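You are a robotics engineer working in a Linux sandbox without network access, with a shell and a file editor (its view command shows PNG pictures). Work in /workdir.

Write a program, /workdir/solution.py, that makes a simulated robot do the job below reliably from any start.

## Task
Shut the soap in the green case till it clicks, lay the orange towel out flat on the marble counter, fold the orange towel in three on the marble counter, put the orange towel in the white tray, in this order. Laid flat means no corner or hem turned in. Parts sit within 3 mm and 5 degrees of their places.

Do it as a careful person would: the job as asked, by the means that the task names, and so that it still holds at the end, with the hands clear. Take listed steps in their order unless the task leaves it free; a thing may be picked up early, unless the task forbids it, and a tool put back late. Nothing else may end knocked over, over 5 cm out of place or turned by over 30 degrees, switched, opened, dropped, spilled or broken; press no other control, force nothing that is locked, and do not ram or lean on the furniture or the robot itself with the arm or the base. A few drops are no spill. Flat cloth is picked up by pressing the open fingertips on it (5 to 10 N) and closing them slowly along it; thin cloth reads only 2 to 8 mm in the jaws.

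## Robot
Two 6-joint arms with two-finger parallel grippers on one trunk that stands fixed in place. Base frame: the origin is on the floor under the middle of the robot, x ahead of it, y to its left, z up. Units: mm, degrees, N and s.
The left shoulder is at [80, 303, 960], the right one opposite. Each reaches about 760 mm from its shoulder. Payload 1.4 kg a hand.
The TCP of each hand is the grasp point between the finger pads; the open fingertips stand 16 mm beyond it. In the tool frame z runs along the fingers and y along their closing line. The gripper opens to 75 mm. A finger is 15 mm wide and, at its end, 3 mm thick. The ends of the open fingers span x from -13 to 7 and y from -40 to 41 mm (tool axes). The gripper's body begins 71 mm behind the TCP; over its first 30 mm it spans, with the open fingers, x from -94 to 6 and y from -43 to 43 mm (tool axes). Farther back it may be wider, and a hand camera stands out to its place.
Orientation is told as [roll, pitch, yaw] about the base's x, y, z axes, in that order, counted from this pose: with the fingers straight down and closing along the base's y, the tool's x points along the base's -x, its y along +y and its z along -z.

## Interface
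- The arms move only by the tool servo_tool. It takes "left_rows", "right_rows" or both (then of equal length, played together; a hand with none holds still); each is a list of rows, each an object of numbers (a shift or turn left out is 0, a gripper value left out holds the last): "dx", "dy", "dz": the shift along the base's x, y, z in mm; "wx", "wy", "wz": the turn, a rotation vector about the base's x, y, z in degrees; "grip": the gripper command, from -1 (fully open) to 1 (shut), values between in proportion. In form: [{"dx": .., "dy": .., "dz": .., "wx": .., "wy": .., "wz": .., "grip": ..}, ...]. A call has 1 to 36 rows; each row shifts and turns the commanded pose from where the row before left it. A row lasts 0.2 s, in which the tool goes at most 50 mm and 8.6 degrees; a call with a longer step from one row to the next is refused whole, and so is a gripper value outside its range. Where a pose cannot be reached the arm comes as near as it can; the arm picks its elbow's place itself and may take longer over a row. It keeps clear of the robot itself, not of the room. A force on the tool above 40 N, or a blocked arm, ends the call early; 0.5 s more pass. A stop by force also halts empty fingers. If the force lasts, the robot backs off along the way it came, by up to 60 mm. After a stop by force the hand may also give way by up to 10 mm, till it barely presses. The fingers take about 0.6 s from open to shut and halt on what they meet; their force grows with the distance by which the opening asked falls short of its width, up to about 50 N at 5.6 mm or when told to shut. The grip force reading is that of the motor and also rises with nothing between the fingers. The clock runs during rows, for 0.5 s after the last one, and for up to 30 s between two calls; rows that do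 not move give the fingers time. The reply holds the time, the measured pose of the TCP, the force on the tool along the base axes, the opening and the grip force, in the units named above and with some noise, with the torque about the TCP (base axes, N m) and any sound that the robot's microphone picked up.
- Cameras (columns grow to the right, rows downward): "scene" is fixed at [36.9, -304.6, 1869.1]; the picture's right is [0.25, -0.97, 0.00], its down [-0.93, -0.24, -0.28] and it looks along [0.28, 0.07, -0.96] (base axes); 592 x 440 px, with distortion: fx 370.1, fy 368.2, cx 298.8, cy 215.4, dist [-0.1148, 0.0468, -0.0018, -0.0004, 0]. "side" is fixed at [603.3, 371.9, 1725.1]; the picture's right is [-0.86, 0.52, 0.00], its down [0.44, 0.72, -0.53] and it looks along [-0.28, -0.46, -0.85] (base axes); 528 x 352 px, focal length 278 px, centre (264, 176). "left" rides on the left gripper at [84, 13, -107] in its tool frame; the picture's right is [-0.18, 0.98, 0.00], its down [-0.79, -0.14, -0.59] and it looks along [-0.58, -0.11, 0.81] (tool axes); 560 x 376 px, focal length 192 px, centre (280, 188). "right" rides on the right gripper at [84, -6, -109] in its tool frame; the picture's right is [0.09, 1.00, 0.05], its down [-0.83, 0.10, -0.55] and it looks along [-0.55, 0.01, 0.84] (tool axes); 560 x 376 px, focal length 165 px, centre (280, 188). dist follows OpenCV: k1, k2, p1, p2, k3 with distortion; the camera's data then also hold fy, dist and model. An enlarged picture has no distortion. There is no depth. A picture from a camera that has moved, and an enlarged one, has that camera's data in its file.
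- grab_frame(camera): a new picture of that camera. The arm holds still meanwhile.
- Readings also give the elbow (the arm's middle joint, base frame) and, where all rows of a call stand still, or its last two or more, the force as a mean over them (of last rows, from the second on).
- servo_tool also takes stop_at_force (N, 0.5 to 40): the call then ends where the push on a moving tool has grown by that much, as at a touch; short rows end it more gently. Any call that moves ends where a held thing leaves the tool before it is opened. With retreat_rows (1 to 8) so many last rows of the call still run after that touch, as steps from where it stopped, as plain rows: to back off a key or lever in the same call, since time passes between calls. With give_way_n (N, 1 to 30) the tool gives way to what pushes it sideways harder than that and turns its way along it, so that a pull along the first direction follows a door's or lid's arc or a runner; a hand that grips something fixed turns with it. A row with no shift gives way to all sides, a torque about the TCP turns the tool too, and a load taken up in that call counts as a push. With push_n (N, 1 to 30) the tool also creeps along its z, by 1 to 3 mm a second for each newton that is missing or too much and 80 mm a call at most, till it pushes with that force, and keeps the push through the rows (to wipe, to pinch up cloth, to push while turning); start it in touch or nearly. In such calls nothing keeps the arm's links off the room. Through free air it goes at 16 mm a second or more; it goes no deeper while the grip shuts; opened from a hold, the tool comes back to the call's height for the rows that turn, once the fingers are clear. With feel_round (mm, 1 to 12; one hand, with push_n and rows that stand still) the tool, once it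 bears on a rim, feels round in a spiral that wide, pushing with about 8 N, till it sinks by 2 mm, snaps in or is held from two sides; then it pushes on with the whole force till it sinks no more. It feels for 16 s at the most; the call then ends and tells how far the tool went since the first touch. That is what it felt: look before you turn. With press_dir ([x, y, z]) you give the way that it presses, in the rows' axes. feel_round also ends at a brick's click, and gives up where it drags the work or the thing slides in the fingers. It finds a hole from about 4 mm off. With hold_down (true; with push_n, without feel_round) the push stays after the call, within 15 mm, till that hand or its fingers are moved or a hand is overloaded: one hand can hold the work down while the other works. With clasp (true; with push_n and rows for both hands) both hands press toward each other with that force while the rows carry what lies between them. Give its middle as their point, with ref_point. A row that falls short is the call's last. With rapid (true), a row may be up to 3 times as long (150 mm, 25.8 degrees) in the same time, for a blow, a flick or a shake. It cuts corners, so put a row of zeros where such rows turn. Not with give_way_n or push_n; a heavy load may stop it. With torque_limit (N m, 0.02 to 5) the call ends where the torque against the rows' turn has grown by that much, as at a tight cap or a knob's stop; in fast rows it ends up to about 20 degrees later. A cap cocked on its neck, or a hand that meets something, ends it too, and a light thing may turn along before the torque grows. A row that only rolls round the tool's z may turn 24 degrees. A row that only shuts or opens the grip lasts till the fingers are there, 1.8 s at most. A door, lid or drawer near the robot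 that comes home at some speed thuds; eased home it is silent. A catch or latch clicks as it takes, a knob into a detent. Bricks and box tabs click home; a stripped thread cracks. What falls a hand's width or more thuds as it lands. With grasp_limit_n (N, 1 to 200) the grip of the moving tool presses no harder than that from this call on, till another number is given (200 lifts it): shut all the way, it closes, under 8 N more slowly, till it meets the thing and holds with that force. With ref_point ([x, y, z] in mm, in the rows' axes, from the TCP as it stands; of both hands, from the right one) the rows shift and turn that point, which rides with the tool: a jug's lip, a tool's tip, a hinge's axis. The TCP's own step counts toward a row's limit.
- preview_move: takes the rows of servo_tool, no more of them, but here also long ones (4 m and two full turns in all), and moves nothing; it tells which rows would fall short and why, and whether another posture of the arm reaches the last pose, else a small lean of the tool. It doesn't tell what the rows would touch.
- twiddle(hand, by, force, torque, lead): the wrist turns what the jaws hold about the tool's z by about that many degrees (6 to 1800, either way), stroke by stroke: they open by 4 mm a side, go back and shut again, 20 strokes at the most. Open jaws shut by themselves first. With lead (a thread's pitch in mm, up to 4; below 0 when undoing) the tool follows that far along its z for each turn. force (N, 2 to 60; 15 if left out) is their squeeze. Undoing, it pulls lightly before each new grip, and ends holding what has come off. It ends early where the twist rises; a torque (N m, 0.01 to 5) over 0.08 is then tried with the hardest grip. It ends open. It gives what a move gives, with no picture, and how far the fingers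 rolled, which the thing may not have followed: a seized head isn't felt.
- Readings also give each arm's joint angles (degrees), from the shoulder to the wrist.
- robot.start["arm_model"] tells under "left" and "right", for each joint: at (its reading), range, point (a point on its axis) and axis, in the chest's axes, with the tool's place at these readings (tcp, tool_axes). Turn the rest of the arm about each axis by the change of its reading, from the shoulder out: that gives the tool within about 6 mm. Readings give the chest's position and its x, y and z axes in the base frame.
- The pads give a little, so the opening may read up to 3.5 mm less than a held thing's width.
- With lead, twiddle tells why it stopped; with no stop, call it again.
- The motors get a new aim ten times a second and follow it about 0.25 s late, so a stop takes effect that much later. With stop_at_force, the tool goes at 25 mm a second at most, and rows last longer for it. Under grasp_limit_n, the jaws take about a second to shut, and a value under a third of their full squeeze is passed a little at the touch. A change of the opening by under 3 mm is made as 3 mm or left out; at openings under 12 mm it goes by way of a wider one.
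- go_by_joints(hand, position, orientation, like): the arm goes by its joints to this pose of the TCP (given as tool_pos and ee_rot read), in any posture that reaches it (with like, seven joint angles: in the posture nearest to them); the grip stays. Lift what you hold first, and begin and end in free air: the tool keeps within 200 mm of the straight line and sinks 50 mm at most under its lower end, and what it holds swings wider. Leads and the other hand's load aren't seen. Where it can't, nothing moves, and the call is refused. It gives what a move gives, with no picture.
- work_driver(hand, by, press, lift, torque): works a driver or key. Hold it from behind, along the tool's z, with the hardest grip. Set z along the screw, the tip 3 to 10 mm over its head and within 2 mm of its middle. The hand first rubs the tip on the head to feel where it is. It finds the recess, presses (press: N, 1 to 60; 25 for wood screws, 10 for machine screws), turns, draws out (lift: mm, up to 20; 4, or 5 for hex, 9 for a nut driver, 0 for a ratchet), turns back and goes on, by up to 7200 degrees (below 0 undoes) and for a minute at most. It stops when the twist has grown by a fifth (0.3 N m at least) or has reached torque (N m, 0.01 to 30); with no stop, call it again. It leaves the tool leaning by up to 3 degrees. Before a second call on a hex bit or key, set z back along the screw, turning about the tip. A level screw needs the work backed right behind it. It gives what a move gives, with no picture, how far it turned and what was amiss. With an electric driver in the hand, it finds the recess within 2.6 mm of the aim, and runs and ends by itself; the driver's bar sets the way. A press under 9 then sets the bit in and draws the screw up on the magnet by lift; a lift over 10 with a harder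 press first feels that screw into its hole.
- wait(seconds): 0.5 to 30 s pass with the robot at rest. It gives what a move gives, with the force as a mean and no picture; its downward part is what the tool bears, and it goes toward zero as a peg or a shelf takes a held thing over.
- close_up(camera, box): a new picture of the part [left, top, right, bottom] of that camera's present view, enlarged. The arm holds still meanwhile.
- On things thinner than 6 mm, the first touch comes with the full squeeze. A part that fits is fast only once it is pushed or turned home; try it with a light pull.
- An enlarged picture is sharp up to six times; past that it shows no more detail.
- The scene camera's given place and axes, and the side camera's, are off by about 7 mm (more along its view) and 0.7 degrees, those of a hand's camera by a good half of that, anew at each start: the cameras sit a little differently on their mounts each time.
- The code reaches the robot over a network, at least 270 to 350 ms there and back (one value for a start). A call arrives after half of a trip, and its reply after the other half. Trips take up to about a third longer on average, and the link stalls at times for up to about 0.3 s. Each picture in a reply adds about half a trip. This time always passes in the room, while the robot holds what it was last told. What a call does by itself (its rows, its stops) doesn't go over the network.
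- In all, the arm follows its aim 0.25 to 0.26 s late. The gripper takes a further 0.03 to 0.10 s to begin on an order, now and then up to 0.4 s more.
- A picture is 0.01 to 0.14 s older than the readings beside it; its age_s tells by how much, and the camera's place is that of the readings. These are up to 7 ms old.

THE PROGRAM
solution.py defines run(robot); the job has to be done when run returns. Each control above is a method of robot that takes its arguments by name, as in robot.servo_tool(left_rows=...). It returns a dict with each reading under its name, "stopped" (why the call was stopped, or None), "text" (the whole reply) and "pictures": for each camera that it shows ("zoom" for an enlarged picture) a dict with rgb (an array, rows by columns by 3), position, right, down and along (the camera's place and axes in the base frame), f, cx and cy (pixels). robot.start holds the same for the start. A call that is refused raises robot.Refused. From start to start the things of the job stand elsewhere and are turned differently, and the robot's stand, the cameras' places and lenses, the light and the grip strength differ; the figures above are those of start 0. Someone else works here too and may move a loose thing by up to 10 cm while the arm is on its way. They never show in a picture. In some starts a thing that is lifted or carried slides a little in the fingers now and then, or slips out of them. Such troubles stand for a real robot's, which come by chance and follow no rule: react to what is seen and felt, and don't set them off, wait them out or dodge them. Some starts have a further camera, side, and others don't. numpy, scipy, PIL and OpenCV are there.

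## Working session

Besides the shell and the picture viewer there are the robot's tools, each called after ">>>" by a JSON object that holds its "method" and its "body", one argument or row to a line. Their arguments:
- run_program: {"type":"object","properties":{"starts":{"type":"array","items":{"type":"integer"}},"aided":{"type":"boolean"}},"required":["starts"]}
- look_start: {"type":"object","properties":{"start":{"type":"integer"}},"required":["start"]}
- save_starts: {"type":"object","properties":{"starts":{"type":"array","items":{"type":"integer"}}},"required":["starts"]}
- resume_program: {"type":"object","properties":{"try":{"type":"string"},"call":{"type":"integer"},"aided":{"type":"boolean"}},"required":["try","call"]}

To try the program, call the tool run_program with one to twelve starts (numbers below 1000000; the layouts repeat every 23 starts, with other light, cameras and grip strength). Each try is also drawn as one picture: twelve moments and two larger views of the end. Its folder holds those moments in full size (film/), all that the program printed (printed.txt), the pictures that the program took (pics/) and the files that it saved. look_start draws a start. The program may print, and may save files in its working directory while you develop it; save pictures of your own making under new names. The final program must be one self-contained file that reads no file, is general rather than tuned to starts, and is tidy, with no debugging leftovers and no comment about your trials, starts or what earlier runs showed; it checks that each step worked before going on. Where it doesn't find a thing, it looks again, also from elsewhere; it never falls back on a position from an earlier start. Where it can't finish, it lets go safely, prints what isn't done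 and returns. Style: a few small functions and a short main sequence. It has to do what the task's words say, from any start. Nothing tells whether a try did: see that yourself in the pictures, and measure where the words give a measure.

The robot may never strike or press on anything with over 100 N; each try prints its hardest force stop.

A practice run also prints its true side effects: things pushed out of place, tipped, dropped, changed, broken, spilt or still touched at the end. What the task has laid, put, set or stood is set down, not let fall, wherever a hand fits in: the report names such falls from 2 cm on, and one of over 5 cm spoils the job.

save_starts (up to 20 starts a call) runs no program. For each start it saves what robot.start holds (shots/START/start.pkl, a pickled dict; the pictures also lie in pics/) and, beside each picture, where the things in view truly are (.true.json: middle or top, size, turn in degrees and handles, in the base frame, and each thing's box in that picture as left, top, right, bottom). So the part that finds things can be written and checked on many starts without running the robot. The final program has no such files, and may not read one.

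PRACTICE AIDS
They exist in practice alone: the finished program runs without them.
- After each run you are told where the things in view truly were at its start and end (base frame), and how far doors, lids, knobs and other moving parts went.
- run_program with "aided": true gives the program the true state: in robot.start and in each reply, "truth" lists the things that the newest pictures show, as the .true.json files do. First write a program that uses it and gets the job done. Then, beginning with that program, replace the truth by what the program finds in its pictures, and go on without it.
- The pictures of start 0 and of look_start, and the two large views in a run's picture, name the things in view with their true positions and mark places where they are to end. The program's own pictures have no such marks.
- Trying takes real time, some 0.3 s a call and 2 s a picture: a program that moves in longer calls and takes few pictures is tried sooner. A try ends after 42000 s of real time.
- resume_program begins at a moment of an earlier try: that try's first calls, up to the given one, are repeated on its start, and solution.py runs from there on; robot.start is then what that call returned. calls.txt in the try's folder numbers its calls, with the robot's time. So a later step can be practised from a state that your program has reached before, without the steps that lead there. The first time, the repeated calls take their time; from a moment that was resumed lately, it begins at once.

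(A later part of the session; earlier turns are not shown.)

>>> {"method": "run_program", "body": {
  "starts": [127,131]
}}

```text
start 127: the program ran to its end; ended at 3049 s after 1424 calls; force stops 0; side effects: none; picture: runs/074_start127/film.png
truly, at the start (base frame, mm): green soap case middle [542.0, 220.0, 782.0], turned 22.0 degrees; small soap cake middle [449.0, 156.0, 784.0], turned 138.0 degrees; soap case lid middle [628.0, 237.0, 783.0], turned -10.0 degrees; orange towel middle [581.0, -333.0, 786.0], its own corners [[558.0, -238.0, 770.0], [661.0, -345.0, 770.0], [733.0, -380.0, 775.0], [454.0, -392.0, 771.0]], 33% lying open; marble counter top [543.0, 238.0, 767.0], turned -84.0 degrees; white tray top [544.0, 419.0, 771.0], turned 7.0 degrees; white tray middle [544.0, 419.0, 780.0], turned 7.0 degrees; soap board middle [552.0, 231.0, 770.0], turned 11.0 degrees
truly, at the end (base frame, mm): green soap case middle [483.0, 227.0, 782.0], turned 81.0 degrees; small soap cake middle [486.0, 226.0, 789.0], turned 82.0 degrees; soap case lid middle [483.0, 227.0, 795.0], turned -99.0 degrees; orange towel middle [526.0, -69.0, 772.0], its own corners [[390.0, 109.0, 773.0], [444.0, -271.0, 775.0], [671.0, -228.0, 770.0], [565.0, -48.0, 775.0]], 80% lying open; marble counter top [543.0, 238.0, 767.0], turned -84.0 degrees; white tray top [544.0, 419.0, 771.0], turned 7.0 degrees
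truly, parts that move: top hearing drawer slides from 0 (shut) to 380 (open) mm: 0 at the start, 0 to 0 on the way, 0 at the end; crusher lever turns from 0 (shut) to 80 (open) degrees: 80 at the start, 80 to 80 on the way, 80 at the end; sunday lid turns from 0 (shut) to 115 (open) degrees: -0 at the start, -0 to -0 on the way, -0 at the end; monday lid turns from 0 (shut) to 115 (open) degrees: -0 at the start, -0 to -0 on the way, -0 at the end; wednesday lid turns from 0 (shut) to 115 (open) degrees: -0 at the start, -0 to -0 on the way, -0 at the end; tuesday lid turns from 0 (shut) to 115 (open) degrees: -0 at the start, -0 to -0 on the way, -0 at the end; thursday lid turns from 0 (shut) to 115 (open) degrees: -0 at the start, -0 to -0 on the way, -0 at the end; top tablet drawer slides from 0 (shut) to 380 (open) mm: 0 at the start, 0 to 0 on the way, 0 at the end
Done: shutting the soap in its case
Stopped: the towel does not lie flat. Not done: laying the towel flat, folding it and putting it in the tray.

start 131: the program ran to its end; ended at 590 s after 184 calls; force stops 0; side effects: none; picture: runs/074_start131/film.png
truly, at the start (base frame, mm): green soap case middle [412.0, 206.0, 771.0], turned -8.0 degrees; small soap cake middle [343.0, 192.0, 773.0], turned -1.0 degrees; soap case lid middle [560.0, 191.0, 771.0], turned -161.0 degrees; orange towel middle [461.0, -381.0, 775.0], its own corners [[430.0, -291.0, 759.0], [541.0, -387.0, 759.0], [610.0, -405.0, 785.0], [340.0, -442.0, 760.0]], 32% lying open; marble counter top [432.0, 216.0, 756.0], turned -87.0 degrees; white tray top [444.0, 392.0, 760.0], turned 4.0 degrees; white tray middle [444.0, 392.0, 769.0], turned 4.0 degrees; tablet counting tray middle [596.0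, -147.0, 761.0], turned -87.0 degrees; soap board middle [433.0, 206.0, 759.0], turned 3.0 degrees; medicine cup middle [603.0, -307.0, 776.0], turned 3.0 degrees; blue face flannel middle [588.0, 613.0, 762.0], its own corners [[562.0, 523.0, 759.0], [563.0, 525.0, 765.0], [541.0, 691.0, 765.0], [538.0, 690.0, 759.0]], 56% lying open; tablet crusher middle [662.0, 65.0, 789.0], turned -22.0 degrees; monday lid middle [712.0, -85.0, 780.0], turned to -0.0 degrees (shut 0.0, open 115.0); tuesday lid middle [713.0, -113.0, 780.0], turned to -0.0 degrees (shut 0.0, open 115.0); sunday lid middle [711.0, -57.0, 780.0], turned to -0.0 degrees (shut 0.0, open 115.0); wednesday lid middle [714.0, -141.0, 780.0], turned to -0.0 degrees (shut 0.0, open 115.0)
truly, at the end (base frame, mm): green soap case middle [412.0, 208.0, 771.0], turned -8.0 degrees; small soap cake middle [414.0, 213.0, 778.0], turned 172.0 degrees; soap case lid middle [414.0, 221.0, 787.0], turned -8.0 degrees; orange towel middle [461.0, -381.0, 775.0], its own corners [[430.0, -291.0, 759.0], [541.0, -387.0, 759.0], [610.0, -405.0, 785.0], [340.0, -442.0, 760.0]], 32% lying open; marble counter top [432.0, 216.0, 756.0], turned -87.0 degrees; white tray top [444.0, 392.0, 760.0], turned 4.0 degrees; grey face flannel middle [458.0, -568.0, 762.0], its own corners [[563.0, -602.0, 759.0], [562.0, -601.0, 765.0], [365.0, -620.0, 765.0], [365.0, -623.0, 759.0]], 55% lying open; white tray middle [444.0, 392.0, 769.0], turned 4.0 degrees
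truly, parts that move: monday lid turns from 0 (shut) to 115 (open) degrees: -0 at the start, -0 to -0 on the way, -0 at the end; tuesday lid turns from 0 (shut) to 115 (open) degrees: -0 at the start, -0 to -0 on the way, -0 at the end; sunday lid turns from 0 (shut) to 115 (open) degrees: -0 at the start, -0 to -0 on the way, -0 at the end; wednesday lid turns from 0 (shut) to 115 (open) degrees: -0 at the start, -0 to -0 on the way, -0 at the end; top hearing drawer slides from 0 (shut) to 380 (open) mm: 0 at the start, 0 to 0 on the way, 0 at the end; crusher lever turns from 0 (shut) to 80 (open) degrees: 80 at the start, 80 to 80 on the way, 80 at the end; thursday lid turns from 0 (shut) to 115 (open) degrees: -0 at the start, -0 to -0 on the way, -0 at the end; friday lid turns from 0 (shut) to 115 (open) degrees: -0 at the start, -0 to -0 on the way, -0 at the end
Stopped: the lid does not click shut. Not done: shutting the soap in its case; laying the towel flat, folding it and putting it in the tray.
```

```bash
cd /workdir; ls runs/074_start131/pics | grep png | tr '\n' ' ' | sed 's/.png//g' | cut -c1-1500; echo; awk '{printf "%s:%s:%s ",$1,int($2),substr($4,1,1)}' runs/074_start131/calls.txt | cut -c1-1900; echo; cat runs/074_start131/pics/050_*.json | head -c 600; ls runs/074_start127/pics | wc -l
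```

```text
000_left 000_right 000_scene 000_side 002_scene 003_scene 004_zoom 005_zoom 006_zoom 007_zoom 008_scene 009_zoom 010_zoom 011_zoom 012_zoom 013_zoom 016_zoom 017_left 025_zoom 026_right 032_zoom 033_zoom 037_left 038_zoom 053_zoom 056_zoom 057_zoom 059_zoom 060_zoom 064_zoom 065_zoom 067_zoom 068_zoom 074_zoom 075_zoom 076_zoom 079_left 080_zoom 084_zoom 085_zoom 086_zoom 089_left 090_zoom 104_zoom 105_zoom 106_zoom 109_left 110_zoom 124_zoom 128_zoom 132_zoom 138_zoom 173_zoom 174_zoom 175_zoom 177_zoom 178_zoom 179_zoom 181_zoom 182_zoom 183_zoom 185_zoom 186_zoom 187_zoom 188_zoom 190_zoom 191_zoom 192_zoom 193_zoom 195_zoom 196_zoom 197_zoom 198_zoom 200_zoom 201_zoom 202_zoom 203_zoom 205_zoom 206_zoom 207_zoom 208_zoom 210_zoom 211_zoom 212_zoom 213_zoom 215_zoom 216_zoom 217_zoom 218_zoom 220_zoom 221_zoom 222_zoom 

1:4:s 2:4:g 3:5:g 4:6:c 5:6:c 6:7:c 7:8:c 8:8:g 9:9:c 10:9:c 11:10:c 12:10:c 13:11:c 14:17:s 15:17:c 16:18:g 17:22:s 18:23:s 19:29:s 20:34:s 21:34:c 22:35:g 23:39:s 24:41:s 25:46:s 26:46:c 27:46:c 28:68:s 29:69:s 30:69:g 31:70:c 32:72:s 33:73:s 34:74:s 35:75:s 36:77:s 37:78:s 38:79:s 39:80:s 40:82:s 41:84:s 42:85:s 43:85:c 44:91:s 45:92:c 46:92:c 47:94:s 48:94:c 49:94:c 50:96:s 51:97:s 52:98:c 53:98:c 54:99:s 55:100:c 56:100:c 57:103:s 58:105:s 59:109:s 60:110:c 61:110:c 62:124:c 63:129:s 64:129:g 65:130:c 66:133:s 67:137:s 68:138:c 69:138:c 70:152:c 71:159:s 72:160:g 73:160:c 74:162:s 75:163:s 76:164:s 77:165:s 78:167:s 79:168:s 80:169:s 81:171:s 82:173:s 83:181:s 84:181:c 85:181:c 86:196:c 87:203:s 88:204:g 89:204:c 90:206:s 91:207:s 92:209:s 93:210:s 94:211:s 95:212:s 96:214:s 97:215:s 98:216:s 99:218:s 100:219:s 101:220:c 102:226:s 103:227:s 104:229:s 105:229:c 106:230:s 107:231:s 108:232:c 109:233:s 110:234:s 111:236:s 112:237:s 113:238:s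 114:239:c 115:240:s 116:241:s 117:242:s 118:244:s 119:245:s 120:246:s 121:247:s 122:249:s 123:250:s 124:251:s 125:252:s 126:255:s 127:257:s 128:261:s 129:263:s 130:264:s 131:265:s 132:267:s 133:268:s 134:269:s 135:270:s 136:272:s 137:274:s 138:275:s 139:276:s 140:278:s 141:279:s 142:280:s 143:282:s 144:287:s 145:287:c 146:288:c 147:303:c 148:304:c 149:319:c 150:319:c 151:334:c 152:335:c 153:350:c 154:351:c 155:365:c 156:366:c 157:381:c 158:381:c 159:396:c 160:397:c 161:411:c 162:412:c 163:428:c 164:429:c 165:445:c 166:445:c 167:461:c 168:462:c 169:477:c 170:478:c 171:493:c 172:494:c 173:509:c 174:510:c 175:525:c 176:525:c 177:541:c 178:541:c 179:557:c 180:557:c 181:572:c 182:573:c 183:588:c 184:589:c 

810cat: 'runs/074_start131/pics/050_*.json': No such file or directory
```

```bash
cd /workdir && ls && wc -l src/* && ls dev | head -150
```

```text
dev
pics
runs
shots
solution.py
src
src_bak1
src_bak2
src_bak3
src_bak4
start0
v
      0 src/__pycache__
    221 src/a_arm.py
    218 src/b_see.py
    221 src/c_counter.py
    362 src/d_towel.py
    144 src/e_fold.py
    444 src/f_soap.py
     50 src/g_main.py
      6 src/head.txt
   1666 totalwc: src/__pycache__: Is a directory
```

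```bash
cd /workdir && cat src/head.txt src/a_arm.py
```

```text
"""Shuts the soap in its case, lays the towel out flat, folds it in three and puts it in the tray.

Things are found in top views made from the scene camera's pictures. Each hand learns where its fingertips
are in those views by matching the marble's veins in its own camera, and the counter's height by touch.
Lengths are in mm, angles in degrees and forces in N.
"""
from collections import namedtuple
from itertools import product

import cv2
import numpy as np
from scipy import ndimage, optimize
from scipy.spatial.transform import Rotation
from hooks import DBG

UP = np.array([0.0, 0.0, 1.0])
DOWN = np.diag([-1.0, 1.0, -1.0])            # tool axes with the fingers straight down
TIP = 16.0                                   # the fingertips stand this far beyond the TCP
UPPER_ARM, FOREARM, WRIST, ELBOW_KINK = 264.0, 252.2, 74.0, 13.76
WRIST_TO_TIP = np.array([44.0, 0.0, 166.3 + TIP])
LOW = np.array([-140.0, -80.0, 30.0, -84.0, -84.0, -114.0])     # usable joint ranges
HIGH = np.array([140.0, 112.0, 165.0, 85.0, 84.0, 114.0])
HAND_BULK = np.array([[-35.0, 0, -67], [97, 0, -153]])          # its body and its camera, from the fingertips
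TRUNK_EDGE = np.array([[121.0, -396, 833], [121, 396, 833]])    # the front of the plate that bears the arms
FRICTION = np.array([0.41, 0.8, 0.6, 0.55, 0.5, 0.38])          # how far each joint trails its command
BACKLASH = np.array([0.13, 0, 0, 0, 0, 0])                      # the part of this that its reading does not show
STIFFNESS = np.array([24.0, 24.0, 24.0, 12.0, 12.0, 12.0])      # N mm per degree squared


class Failed(Exception):
    """A step could not be done."""


# ---------------------------------------------------------------- geometry and arms

def rot(vector):
    return Rotation.from_rotvec(vector, degrees=True).as_matrix()


def rotvec(matrix):
    return Rotation.from_matrix(matrix).as_rotvec(degrees=True)


def unit(vector):
    return np.asarray(vector, float) / max(np.linalg.norm(vector), 1e-9)


def heading(vector):
    return np.degrees(np.arctan2(vector[1], vector[0]))


def toward(degrees):
    return np.array([np.cos(np.radians(degrees)), np.sin(np.radians(degrees)), 0.0])


def wrapped(degrees, period=360):
    return (degrees + period / 2) % period - period / 2


def tool_axes(yaw, lean=0.0, lean_heading=None):
    """Fingers down and turned by yaw, then leaning so that they point toward lean_heading (or yaw)."""
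    return rot(toward((yaw if lean_heading is None else lean_heading) - 90) * lean) @ rot(UP * yaw) @ DOWN


def arm_joints(tip, axes):
    """Joint angles that put the fingertips at tip, counted from the arm's root."""
    wrist = tip - axes @ WRIST_TO_TIP
    local = rot(-UP * heading(wrist)) @ axes
    pitch, swing = np.arctan2(local[0, 2], -local[2, 2]), np.arcsin(np.clip(local[1, 2], -1, 1))
    out, up = np.hypot(*wrist[:2]) - 20 - WRIST * np.sin(pitch), wrist[2] + WRIST * np.cos(pitch)
    bend = np.arccos(np.clip((out**2 + up**2 - UPPER_ARM**2 - FOREARM**2) / (2 * UPPER_ARM * FOREARM), -1, 0.965))
    shoulder = np.arctan2(out, up) - np.arctan2(FOREARM * np.sin(bend), UPPER_ARM + FOREARM * np.cos(bend))
    shoulder, bend, pitch, swing = np.degrees([shoulder, bend, pitch, swing])
    roll = heading((rot([-swing, 0, 0]) @ rot([0, pitch, 0]) @ local @ DOWN)[:, 0])
    elbow = bend + ELBOW_KINK
    return np.array([heading(wrist), shoulder, elbow, 180 - pitch - shoulder - elbow, swing, roll])


def arm_pose(joints):
    """Place of the fingertips, counted from the arm's root, and the tool's axes."""
    turn, shoulder, elbow, wrist, swing, roll = joints
    angles = np.radians([shoulder, shoulder + elbow - ELBOW_KINK, shoulder + elbow + wrist])
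    links = np.array([UPPER_ARM, FOREARM, WRIST])
    axes = rot(UP * turn) @ rot([0, shoulder + elbow + wrist - 180, 0]) @ rot([swing, 0, 0]) @ rot(UP * roll) @ DOWN
    return toward(turn) * (20 + links @ np.sin(angles)) + UP * (links @ np.cos(angles)) + axes @ WRIST_TO_TIP, axes


def grip_row(width):
    return {"grip": float(np.clip(1 - width / 37.5, -1, 1))}


class Arm:
    """One arm. Its poses are those of the fingertips; its moves make up for the friction in its joints."""

    def __init__(self, robot, side):
        self.robot, self.side, self.reply, self.heard = robot, side, robot.start, ""
        self.root = np.array([60.0, 300.0 if side == "left" else -300.0, 960.0])
        self.error = np.zeros(9)                             # of the joint readings and of the root's place
        self.doubt = np.diag([1.0, 1, 1, 2, 2, 3, 12, 12, 12])**2
        self.lead = np.zeros(6)
        self.resync()

    def resync(self):
        """Takes the pose at which the arm has come to rest as its goal."""
        self.aim, self.goal, (self.bias, self.strain) = self.posture(), self.pose(), np.zeros((2, 6))
        self.sent = arm_pose(self.aim + self.lead)

    def reading(self, reply=None):
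        reply = reply or self.reply
        axes = Rotation.from_euler("xyz", reply[self.side + "_ee_rot"], degrees=True).as_matrix() @ DOWN
        return reply[self.side + "_tool_pos"] + TIP * axes[:, 2] - self.root, axes

    def posture(self):
        return arm_joints(*self.reading()) - BACKLASH * self.lead / FRICTION

    def pose(self):
        return self.forward(self.posture())

    def width(self):
        return self.reply[self.side + "_gripper_width"]

    def joints(self, tip, axes):
        return arm_joints(tip - self.root - self.error[6:], axes) - self.error[:6]

    def forward(self, joints):
        tip, axes = arm_pose(joints + self.error[:6])
        return tip + self.root + self.error[6:], axes

    def correct(self, tip, axes, noise):
        """Learns from the pose at which the tool is seen to be, by one step of a Kalman filter."""
        joints = self.posture()

        def miss(change):
            place, turn = self.forward(joints + change[:6])
            return np.r_[place + change[6:] - tip, rotvec(turn @ axes.T)]

        slope = np.array([miss(change) - miss(-change) for change in np.eye(9)]).T / 2
        doubt = self.doubt + np.diag([0.1] * 6 + [2.0] * 3)**2
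        gain = doubt @ slope.T @ np.linalg.inv(slope @ doubt @ slope.T + np.diag([noise] * 3 + [0.4 * noise] * 3)**2)
        self.error -= gain @ miss(np.zeros(9))
        self.doubt = doubt - gain @ slope @ doubt
        self.goal = self.forward(self.aim)

    def room(self, tip, axes):
        """How much more than the robot demands the hand's body and camera keep from the trunk and the arm's root."""
        tip, axes = arm_pose(self.joints(tip, axes))
        points = self.root + tip + HAND_BULK @ axes.T
        gaps = np.linalg.norm(points - np.clip(points, *TRUNK_EDGE), axis=1) - [120, 60]
        return min(*gaps, np.linalg.norm(points[1] - self.root) - 88)

    def slack(self, tip, axes):
        """Degrees left to the nearest joint limit, or room left to the trunk; negative out of reach."""
        joints = self.joints(tip, axes)
        return min((joints - LOW).min(), (HIGH - joints).min(), self.room(tip, axes))

    def rows_to(self, joints):
        tip, axes = arm_pose(np.clip(joints + self.lead + self.bias + self.strain, LOW - 1, HIGH + 1))
        step = np.r_[tip - self.sent[0] - TIP * (axes - self.sent[1])[:, 2], rotvec(axes @ self.sent[1].T)]
        count = int(max(np.linalg.norm(step[:3]) / 49, np.linalg.norm(step[3:]) / 8.5)) + 1
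        self.sent = tip, axes
        return [dict(zip(("dx", "dy", "dz", "wx", "wy", "wz"), map(float, step / count)))] * count

    def through(self, postures):
        """Rows that take the joints through these postures."""
        rows = []
        for joints in np.clip(postures, LOW, HIGH):
            self.lead = np.clip(self.lead + 8 * (joints - self.aim), -FRICTION, FRICTION)
            self.aim = joints
            rows += self.rows_to(joints)
        self.goal = self.forward(self.aim)
        return rows

    def line(self, tip, axes=None, speed=200.0):
        """Rows for a straight move from the last goal."""
        shift, change = tip - self.goal[0], self.joints(tip, self.goal[1] if axes is None else axes) - self.aim
        count = int(max(np.linalg.norm(shift) / (0.2 * speed), np.abs(change).max() / 7)) + 1
        return self.through([self.joints(self.goal[0] + shift * s, self.forward(self.aim + change * s)[1])
                             for s in np.arange(1, count + 1) / count])

    def bear_down(self, force):
        """Rows that make the fingertips press straight down with this force from now on."""
        levers = np.array([self.forward(self.aim + step)[0][2] for step in np.eye(6)]) - self.goal[0][2]
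        self.strain = -force * levers / STIFFNESS
        return self.rows_to(self.aim)

    def swing_to(self, joints):
        """Rows for a move by the joints, for long ways through free air."""
        count = int(np.max(np.abs(joints - self.aim) / [6, 6, 6, 7, 7, 7.5])) + 1
        return self.through(np.linspace(self.aim, joints, count + 1)[1:])

    def play(self, rows, **options):
        return together([self], [rows], **options)

    def move(self, tip, axes=None, speed=200.0):
        return self.play(self.line(tip, axes, speed))

    def settle(self, within, tries=6):
        """Nudges the joints until the tool reads as being at its goal; tells whether nothing has stopped it."""
        for _ in range(tries):
            if np.linalg.norm(self.pose()[0] - self.goal[0]) < within:
                break
            error = self.aim - self.posture()
            lagging = error * self.lead > 0
            self.bias = np.clip(self.bias + np.where(lagging, 0.8, 0.3) * error, -1.5, 1.5)
            self.lead = np.where(np.abs(error) > 0.1, np.sign(error) * FRICTION * np.where(lagging, 1, .8), self.lead)
            if not self.play(self.rows_to(self.aim) + [{}]):
                return False
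        return True


def together(arms, row_lists, **options):
    """Runs rows on these arms at once; tells whether they ran to their end."""
    count = max(map(len, row_lists))
    for first in range(0, count, 36):
        rows = {arm.side + "_rows": (rows + [{}] * count)[first:min(first + 36, count)]
                for arm, rows in zip(arms, row_lists)}
        reply = arms[0].robot.servo_tool(**rows, **options)
        for arm in arms:
            arm.reply, arm.heard = reply, arm.heard + (reply.get("heard") or "")
        if "out of reach" in reply["text"]:
            DBG("stopped", reply, rows)
        if reply["stopped"] or "out of reach" in reply["text"] and "short by 0.0 mm" not in reply["text"]:
            DBG("stopped", reply)
            for arm in arms:
                arm.resync()
            return False
    return True
```

```bash
cd /workdir && cat src/f_soap.py src/g_main.py
```

```text
from e_fold import *


# ---------------------------------------------------------------- the soap and its case

Shape = namedtuple("Shape", "size radius profile")           # the profile lists heights and insets of the wall
Part = namedtuple("Part", "shape foot axes")                 # its x axis runs along its length
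Transfer = namedtuple("Transfer", "flaw hand hold part place")   # the hold is the fingertips' pose in the part's axes
SOAP = Shape((62, 36, 22), 5, ((0, 5), (1.5, 1.5), (5, 0), (17, 0), (20.6, 1.3), (22, 4.5)))
CASE = Shape((84, 56, 18), 8.1, ((0, 3.4), (1.5, 1), (5, 0), (10.3, 0), (18, 3.9)))
LID = Shape((84, 56, 20), 7.2, ((0, 0.9), (3.4, 0), (15.6, 0), (18.7, 1.4), (20, 4.8)))
BOARD = Shape((240, 110, 6), 5, ((0, 0), (6, 0)))


def surface(shape):
    """Points on the rounded corners of a shape, counted from the middle of its foot."""
    ways = np.array([toward(quarter + angle) for quarter in range(0, 360, 90) for angle in (1, 30, 60, 89)])
    centres = np.sign(ways) * (np.array(shape.size) / 2 - shape.radius)
    return np.concatenate([centres + (shape.radius - inset) * ways + height * UP for height, inset in shape.profile])


def placed(part, points=None):
    """Points given in the part's own axes, or else its surface, in the base frame."""
    return part.foot + (surface(part.shape) if points is None else points) @ part.axes.T


def contour(camera, part, cover):
    """Points of the part, in its own axes, along its outline where the cover leaves it free; and its normals there."""
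    pixels = project(camera, placed(part))
    hull = cv2.convexHull(np.float32(pixels), returnPoints=False)[:, 0]
    hull = np.r_[hull, hull[0]]
    sides = np.diff(pixels[hull], axis=0)
    run = np.r_[0, np.cumsum(np.linalg.norm(sides, axis=1))]
    marks = (np.arange(200) + 0.5) / 200 * run[-1]
    normals = (sides[:, ::-1] * [1, -1] / np.diff(run)[:, None])[np.searchsorted(run, marks) - 1]
    points = np.column_stack([np.interp(marks, run, values) for values in surface(part.shape)[hull].T])
    if cover is None:
        return points, normals
    hull = cv2.convexHull(np.float32(project(camera, placed(cover))))
    inside = np.array([cv2.pointPolygonTest(hull, pixel, True) for pixel in project(camera, placed(part, points))])
    free = inside <= max(-5, np.sort(inside)[10])
    return points[free], normals[free]


def edge_strength(tones, pixels, normals, sigma):
    """How surely, from 0 to 1, the tones drop at these pixels along the normals."""
    smooth = blur(tones, sigma)
    steps = (sample(smooth, pixels - sigma * normals) - sample(smooth, pixels + sigma * normals)).clip(0).sum(-1)
    return steps / (steps + 0.05)


def refine(camera, guess, cover=None, search=20):
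    """The part moved till its outline fits the picture; None if it is not about there."""
    red, green, blue = np.moveaxis(np.log(camera["rgb"] + 6.0), -1, 0)
    tones = np.dstack([green, -green, red - blue, blue - red] if guess.shape is SOAP else [(green - red) / 5] * 2)
    scale, middle = camera["f"] / ((guess.foot - camera["position"]) @ camera["along"]), guess.shape.size[2] / 2

    def moved(change):
        return raised(shifted(guess, *change[:2], middle)._replace(axes=guess.axes @ rot(change[3:])), -middle)

    def drawn(change):
        return project(camera, placed(moved(change), points * (1 + change[2] / 100)))

    def misses(change):
        return np.sum((drawn(change) - edges) * normals, 1)[seen] / scale

    (points, normals), steps = contour(camera, guess, cover), np.linspace(-search, search, 27)
    shifts = np.array(list(product(steps, steps, [0])))
    strengths = edge_strength(tones, project(camera, placed(guess, points + shifts[:, None])), normals, 0.9 * scale)
    change = np.r_[shifts[strengths.mean(1).argmax()], 0, 0, 0]
    stiffness = np.array([0, 0, 0.1, 3, 3, 0] if cover else [0, 0, 0.1, 0.08, 0.08, 0])
    for search in (5, 3, 2):
        (points, normals), offsets = contour(camera, moved(change), cover), np.arange(-search, search, 0.1)[:, None]
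        pixels = drawn(change) + scale * offsets[:, None] * normals
        strengths = edge_strength(tones, pixels, normals, 1.3) * (1 - 0.02 * np.abs(offsets))
        edges, seen = pixels[strengths.argmax(0), np.arange(len(points))], strengths.max(0) > 0.25
        change = optimize.least_squares(lambda c: np.r_[misses(c), np.tile(c * stiffness, 10)], change,
                                        loss="cauchy", f_scale=search / 4).x
    share = np.sum(np.abs(misses(change)) < 1.2) / len(points)
    DBG("fit", camera, guess, cover, change, drawn(change), edges, seen, scale, share)
    part, ray = moved(change), guess.foot - camera["position"]
    nearer = ray * change[2] / 100 / (1 + (ray[2] / 200)**2)
    return part._replace(foot=part.foot - nearer) if share > 0.5 and abs(change[2]) < 10 else None


def find_part(view, fill, shape, level, least=0.026):
    """The part of this shape whose rim at this level fits a top view best; or None. And the pixels it takes."""
    score, middle, yaw = find_oblong(view, fill, shape.size, np.arange(-90, 90, 3))
    part = Part(shape, middle, rot(UP * yaw))
    DBG("say", "  |", "part", "%.3f" % score)
    if score < least:
        return None, np.zeros_like(view.seen)
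    return part._replace(foot=view.lowered(middle, level)), covers(part, view.points, 0)


def find_parts(counter, view):
    """The board, the soap, the case and the lid in a top view, with None for those that do not show."""
    bright, red, yellow = shades(view.rgb, view.seen)
    relief, level = blur(np.abs(blur(bright, 1) - blur(bright, 3)), 1), counter.origin[2]
    over = counter.behind_edge(view)
    green = over & (red < -0.15) & (yellow > -0.05)
    cream = over & (bright > -0.3) & (np.abs(red + yellow - 0.1) < 0.25) & (red > -0.1)
    soap, soapy = find_part(view, cream / (1 + (relief / 0.03)**2), SOAP, level + 24)
    wood = np.where(grown(green | soapy, 2), 0.7, np.clip(16 * (red + yellow) * over - 2, -2, 1))
    (board, _), parts = find_part(view, wood, BOARD, level + 4, 0.012), {SOAP: soap}
    for _ in range(2):
        whole = ndimage.binary_fill_holes(green | grown(soapy, 3) & grown(green, 8))
        part, inside = find_part(view, whole, LID, level + 15)
        if part:
            shape, green = CASE if relief[grown(inside, -5)].mean() > 0.018 else LID, green & ~grown(inside, 2)
            parts.setdefault(shape, part._replace(shape=shape))
    for part in filter(None, parts.values()):
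        part.foot[2] = level + BOARD.size[2] * (min(2 * overlap(part, board), 1)**0.4 if board else 1)
    DBG("parts", counter, view, parts, board)
    return board, parts[SOAP], parts.get(CASE), parts.get(LID)


def borne(part, board):
    """Of a hundred points spread over the part's foot, those that lie over the board."""
    points = placed(part, np.mgrid[-4.5:5, -4.5:5, :1].reshape(3, -1).T / 9.5 * part.shape.size)
    return points[covers(board, points, 0)]


def overlap(part, board):
    return len(borne(part, board)) / 100


def turned(part, degrees):
    return part._replace(axes=part.axes @ rot(UP * degrees))


def shifted(part, *shift):
    return part._replace(foot=placed(part, np.array(shift)))


def raised(part, height):
    return shifted(part, 0, 0, height)


def levelled(part):
    middle = part.shape.size[2] / 2
    return raised(raised(part, middle)._replace(axes=rot(UP * heading(part.axes[:, 0]))), -middle)


def covers(part, points, margin):
    """For each point, whether it lies over the part's outline grown by this margin."""
    return np.all((np.abs((points - part.foot) @ part.axes) < np.array(part.shape.size) / 2 + margin)[..., :2], -1)


def reach_for(hand, part, hold, margin=1):
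    """The pose in which the hand has this hold on the part, and how far both must tilt outward for the reach."""
    for tilt in range(0, 16, 3):
        axes = rot(toward(heading(part.foot - hand.root) - 90) * tilt) @ part.axes
        tip, axes = part.foot + axes @ hold[0], axes @ hold[1]
        if all(hand.slack(tip + rise * UP, axes) > margin for rise in (-8, 55)):
            break
    return tip, axes, tilt


def plan_transfer(hands, part, place, height=6, awkward=False):
    """A hand and a hold at this height with which it reaches both, each turned end for end to suit it; or None.

    An awkward hold, askew and more tilted, reaches farther."""
    options = []
    for hand, lean, skew in product(hands, range(-10, 31, 5), (0, -20, 20) if awkward else [0]):
        hold = UP * (height + abs(lean) / 12), tool_axes(skew, lean)
        tilts, turns = zip(*[min((reach_for(hand, turned(end, turn), hold, 3)[2], turn) for turn in (0, 180))
                             for end in (part, place)])
        if tilts[0] <= 6 + 6 * awkward and tilts[1] <= 3 * (part.shape is SOAP) + 6 * awkward:
            flaw = tilts[0] + 3 * tilts[1] + abs(lean - 5) / 5 + abs(skew) / 4
            options.append(Transfer(flaw, hand, hold, *map(turned, (part, place), turns)))
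    return min(options, key=lambda option: option.flaw, default=None)


def inspect(hand, part, cover=None, search=20):
    """The part as the hand's camera shows it, or None if it is not about there."""
    tip, axes = hand.pose()
    return refine(hand.picture((placed(part) - tip) @ axes, 10 + search), part, cover, search)


def held(hand, hold, shape):
    tip, axes = hand.pose()
    return Part(shape, tip - axes @ hold[1].T @ hold[0], axes @ hold[1].T)


def seen_hold(hand, hold, shape):
    """The hold as the hand's camera shows it, for the part may slide in the fingers."""
    seen, (tip, axes) = inspect(hand, held(hand, hold, shape), search=8), hand.pose()
    return ((tip - seen.foot) @ seen.axes, seen.axes.T @ axes) if seen else hold


def hover(hand, part, hold, height, within=np.inf):
    """Brings the hand so far above its hold on the part."""
    tip, axes, _ = reach_for(hand, part, hold)
    return hand.move(tip + height * UP, axes, 80) and hand.settle(within)


def release(hand, opening):
    """Opens the fingers and draws them up."""
    hand.play([grip_row(opening)] + hand.line(hand.goal[0] + 45 * UP, speed=70))
    DBG("true", hand, "free")


def take(counter, plan, lift):
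    """Grips the part and lifts it so far; returns the plan with the part as it lay and the true hold, or None."""
    _, hand, hold, part, _ = plan
    width, (tip, axes, _) = part.shape.size[1], reach_for(hand, part, hold)
    DBG("say", "take", plan.flaw, hand.side, rotvec(hold[1] @ DOWN)[1].round())
    skew = abs(hold[1][0, 1])
    hand.play([grip_row(width + 12 + 20 * skew)] + hand.travel(tip + 55 * UP, axes))
    hand.sight(counter.chart)
    part = inspect(hand, part)
    part = part and levelled(part)
    if part and hover(hand, part, hold, 22, 2) and hover(hand, part, hold, 0, 1.5):
        hand.play([grip_row(0)], grasp_limit_n=25)
        tip, axes = hand.pose()
        axes = part.axes.T @ axes
        got = (tip - part.foot) @ part.axes, rot(np.degrees(np.cross(axes[:, 1], hold[1][:, 1]))) @ axes
        DBG("shut", hand)
        if abs(hand.width() - width) < 4 + 15 * skew and hover(hand, part, hold, lift):
            return plan._replace(part=part, hold=seen_hold(hand, got, part.shape))
    release(hand, width + 12)
    return None


def set_down(plan, place, lift):
    """Sets what the hand still holds down at a place."""
    if plan.hand.width() > 30 and hover(plan.hand, place, plan.hold, lift):
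        hover(plan.hand, place, plan.hold, -2)
    release(plan.hand, max(plan.hand.width(), plan.part.shape.size[1]) + 12)


def move_part(counter, plan, lift):
    plan = plan and take(counter, plan, lift)
    if plan:
        set_down(plan, plan.place, lift)


def bring(counter, plan, steps):
    """Carries the part over the case and lowers the fingertips by sight to these heights.

    Returns the case and how far the part is off its middle; or None and infinity."""
    plan = take(counter, plan, 46)
    if not plan:
        return None, np.inf
    _, hand, hold, part, case = plan
    for height, within in steps:
        for _ in range(4):
            gap = height + abs(5 * hold[1][2, 0]) - hold[0][2]
            arrived = hover(hand, case, hold, gap, within)
            hold = seen_hold(hand, hold, SOAP) if arrived and part.shape is SOAP else hold
            load = held(hand, hold, part.shape)
            case = arrived and inspect(hand, case, load, gap / 2)
            if not case:
                hand.move(np.r_[hand.goal[0][:2], part.foot[2] + hold[0][2] + 46], speed=80)
                set_down(plan, part, 46)
                return None, np.inf
            miss = np.linalg.norm((load.foot - case.foot - gap * UP) * [1, 1, 0.5])
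            if miss < within + 0.5:
                break
        DBG("true", hand, "down")
    return case, miss


def put_soap_in(counter, plan):
    """Lets the soap go with the fingertips just over the rim; tells whether it was well aimed."""
    hand, width, (case, miss) = plan.hand, SOAP.size[1], bring(counter, plan, ((54, 4), (36, 1.5), (23.5, 1)))
    if case:
        hand.play([grip_row(width + 5)] + hand.line(hand.goal[0] + 12 * UP, speed=40) + [{}, grip_row(width - 8)])
        release(hand, width + 5)
    return miss < 2.5


def square_up(hand, hold, case, extra):
    """Squeezes lid and case flush at their sides and pushes the lid's end flush, so that it drops over the lip."""
    hand.play([grip_row(75)])
    hover(hand, case, hold, -1, 2)
    hand.play([grip_row(0)], grasp_limit_n=10)
    DBG("true", hand, "squeezed")
    release(hand, 72)
    hand.play([grip_row(20)])
    for along, height in ((-68, 45), (-68, 17), (extra - 45, 17), (-58, 19), (-58, 45)):
        hover(hand, shifted(case, along, 0, 0), hold, height, 3)
    DBG("true", hand, "pushed")


def press_home(hand, case):
    """Presses on the middle of the lid, harder and harder, until it clicks."""
    top = raised(case, 32).foot
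    hand.play(hand.line(top + 18 * UP, speed=80) + hand.line(top, speed=40))
    for force in (6, 12, 18, 24, 30):
        if "snap" in hand.heard or not hand.play(hand.bear_down(force) + [{}]):
            break
    DBG("true", hand, force)
    hand.play(hand.bear_down(0) + [{}] + hand.line(top + 50 * UP, speed=100))
    return "snap" in hand.heard


def put_lid_on(counter, plan, extra):
    """Lays the lid on, a little short, pushes it flush, so much extra, and presses it home; tells whether it clicks."""
    hand = plan.hand
    hand.heard, (case, _) = "", bring(counter, plan, ((54, 4), (30, 1)))
    if case:
        hand.move(hand.goal[0] - 10 * UP - (3.5 + extra) * case.axes[:, 0], speed=40)
        hand.settle(1.5, 3)
        DBG("true", hand, "down")
        square_up(hand, plan.hold, case, extra)
    return bool(case) and press_home(hand, shifted(case, 5, 0, 0))


def lies_inside(counter, soap, case, within):
    """Whether the soap lies flat and square in the case, within this distance of its middle."""
    if not covers(case, placed(soap), 0).all():
        return False
    pixels = project(counter.robot.start["pictures"]["scene"], placed(case))
    box = np.r_[pixels.min(0) - 15, pixels.max(0) + 15].tolist()
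    camera = counter.robot.close_up(camera="scene", box=box)["pictures"]["zoom"]
    seat = raised(case, 4)._replace(shape=SOAP)
    case, soap = refine(camera, case, seat, 5), refine(camera, seat, None, 8)
    DBG("say", "seen", case and soap and np.r_[((levelled(soap).foot - case.foot) @ case.axes)[:2], rotvec(soap.axes @ case.axes.T)[2]])
    return bool(case and soap and np.linalg.norm((levelled(soap).foot - case.foot)[:2]) < within
                and abs(rotvec(soap.axes @ case.axes.T)[2]) < within + 2)


def on_board(board, part):
    return (part.foot - board.foot) @ board.axes


def slide_part(counter, hand, board, part, top, goal):
    """Slides a part to goal by pressing on it, where the board bears it, at this height over its foot."""
    spot = top * UP
    if part.shape is LID and overlap(part, board) > 0.2:
        spot += borne(part, board).mean(0) - part.foot
    poise_to_slide(counter, hand, part.foot + spot, goal - part.foot, 20)
    part = inspect(hand, part)
    if part:
        slide(hand, levelled(part).foot + spot, (goal - part.foot) * [1, 1, 0], 7)


def is_free(part, others, margin):
    return not any(covers(a, placed(b), margin).any() for other in others for a, b in ((part, other), (other, part)))


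def nearest_place(hand, board, part, others):
    """The free place on the board that is nearest to the arm, with the part's length turned toward it."""
    feet = placed(board, np.array(list(product(range(-76, 77, 8), (-16, 0, 16), [2]))))
    places = (Part(part.shape, foot, rot(UP * heading(foot - hand.root)))
              for foot in sorted(feet, key=lambda foot: np.linalg.norm(foot - hand.root)))
    return next((place for place in places if is_free(place, others, 10)), part)


def slide_goal(board, part, others):
    """How far the part can be slid toward the front: along the board, or round it if it lies beside it."""
    x, y, z = on_board(board, part)
    x, y = (-70, 0) if overlap(part, board) > 0.15 else (max(x - 100, -70), y) if y < -95 else (max(x - 50, 170), -110)
    feet = np.linspace(part.foot, shifted(board, x, y, z).foot, 25)
    blocked = (foot for foot, ahead in zip(feet, feet[1:]) if not is_free(part._replace(foot=ahead), others, 6))
    return next(blocked, feet[-1])


def fetch(counter, hands, board, part, parts):
    """Carries a part to where it is easier to reach, or slides it nearer; tells whether either could be done."""
    others = [other for other in parts if not covers(part, other.foot, 0)]
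    hand = nearest(hands, board.foot)
    height, top = {SOAP: (12, 22), CASE: (4, 6 if len(others) == 2 else 26), LID: (6, 20)}[part.shape]
    place, goal = nearest_place(hand, board, part, others), slide_goal(board, part, others)
    if np.linalg.norm(place.foot - part.foot) < 25 and abs(place.axes[:, 0] @ part.axes[:, 1]) < 0.45:
        return False
    can_slide = np.linalg.norm(goal - part.foot) > 20
    plan = plan_transfer(hands, part, place, height, not can_slide)
    if plan:
        move_part(counter, plan, 32)
    elif can_slide:
        slide_part(counter, nearest(hands, part.foot), board, part, top, goal)
    return bool(plan or can_slide)


def steady_case(counter, hands, board, soap, case):
    """Slides the case onto the board or off it if it teeters on its edge; tells whether it had to."""
    share, (x, y, _) = overlap(case, board), on_board(board, case)
    if 0 < share < 0.7:
        goal = (np.clip(x, -75, 75), 0) if share > 0.2 else (x + 15 * np.sign(x) * (abs(x) > 120), 1.2 * y)
        top = 26 if covers(case, soap.foot, 0) else 6
        slide_part(counter, nearest(hands, case.foot), board, case, top, shifted(board, *goal, 0).foot)
    return 0 < share < 0.7


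def make_room(counter, plan, board, case, lid):
    """Slides the case or the lid aside if it is in the way of the fingers; tells whether it had to."""
    part = plan.part
    fingers = part.foot + np.outer([1, -1], part.axes[:, 1]) * (part.shape.size[1] / 2 + 4)
    for other in (case, lid):
        if covers(other, fingers, 5).any() and not covers(other, part.foot, 0):
            moved, other = (lid, case) if part.shape is LID else (other, part)
            goal = moved.foot + 15 * unit(moved.foot - other.foot)
            slide_part(counter, plan.hand, board, moved, 20 if moved is lid else 6, goal)
            return True
    return False


def look_for_soap(counter, hands, lid_moved):
    """The board, the soap, the case and the lid; the soap and the case are None while the lid covers them."""
    park(hands)
    for view in counter.views(counter.at(190, counter.end + 50, 15), 230):
        board, soap, case, lid = find_parts(counter, view)
        if board and lid and lid_moved and (case is None or covers(case, lid.foot, 0)):
            return board, None, None, lid
        if board and soap and case and lid:
            if covers(case, soap.foot, 0):
                soap.foot[2] = case.foot[2] + (4 if covers(case, placed(soap), -1).all() else 9)
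            return board, soap, case, lid
    raise Failed("the soap, its case or its lid is not in sight")


def shut_soap(counter, hands):
    """Puts the soap into its case and presses the lid on until it clicks."""
    lid_place, inside = None, False
    for attempt in range(DBG("tries", 24)):
        board, soap, case, lid = look_for_soap(counter, hands, lid_place)
        if not case:
            move_part(counter, plan_transfer(hands, raised(lid, 15), lid_place), 35)
            inside = False
            continue
        if steady_case(counter, hands, board, soap, case):
            continue
        inside = inside and lies_inside(counter, soap, case, 2.5 + attempt / 10)
        part, height = (lid, 6) if inside else (soap, 15.5 if covers(case, soap.foot, 0) else 14)
        plan = plan_transfer(hands, part, case, height)
        if (not plan or inside and overlap(case, board) == 0) and any(
                fetch(counter, hands, board, thing, (soap, case, lid)) for thing in (case, part)):
            continue
        if not plan:
            raise Failed("the soap, its case or its lid is out of reach")
        if make_room(counter, plan, board, case, lid):
            continue
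        if not inside:
            inside = put_soap_in(counter, plan)
        elif put_lid_on(counter, plan, 3 if lid_place else 0):
            return
        else:
            lid_place = lid
    raise Failed("the lid does not click shut")


from f_soap import *


# ---------------------------------------------------------------- the job

def calibrate(counter, hand):
    """Calibrates a hand over the nearest bare spot of the marble, or over another if that fails."""
    heap = counter.local(counter.view.cloth)[:, 1].max()
    side = min(max(counter.local(hand.root)[1], heap + 110), counter.end - 95)
    inward = np.sign(heap + counter.end - 2 * side)
    spots = [counter.at(depth, side + inward * step) for depth, step in ((70, 0), (100, 30), (50, 60))]
    if not any(hand.calibrate(counter, spot) for spot in spots):
        raise Failed(f"the {hand.side} hand does not find its bearings")
    park([hand])


def stow_towel(counter, hands):
    """Lays the towel flat, folds it and puts it in the tray, starting over where it comes undone."""
    counter.find_room()
    for _ in range(DBG("rounds", 4)):
        lay_out(counter, hands)
        if fold_in_three(counter, hands) and put_in_tray(counter, hands):
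            return
    raise Failed("the towel does not stay folded")


def give_up(hands):
    """Sets down whatever the hands hold, opens them and takes them away."""
    for hand in hands:
        hand.resync()
    holding = [hand for hand in hands if hand.width() > 2 and hand.reply[hand.side + "_grasp_force"] > 5]
    if holding:
        carry(holding, [np.r_[hand.goal[0][:2], LEVEL + 10] for hand in holding], speed=60)
        together(holding, [[grip_row(75)]] * len(holding))
    park(hands)


def run(robot):
    hands = Hand(robot, "left"), Hand(robot, "right")
    left_to_do = ["shutting the soap in its case", "laying the towel flat, folding it and putting it in the tray"]
    try:
        counter = Counter(robot, hands)
        for hand in hands:
            calibrate(counter, hand)
        for step in (shut_soap, stow_towel):
            step(counter, hands)
            print("Done:", left_to_do.pop(0))
    except (Failed, robot.Refused) as reason:
        print(f"Stopped: {reason}. Not done: {'; '.join(left_to_do)}.")
        give_up(hands)
```

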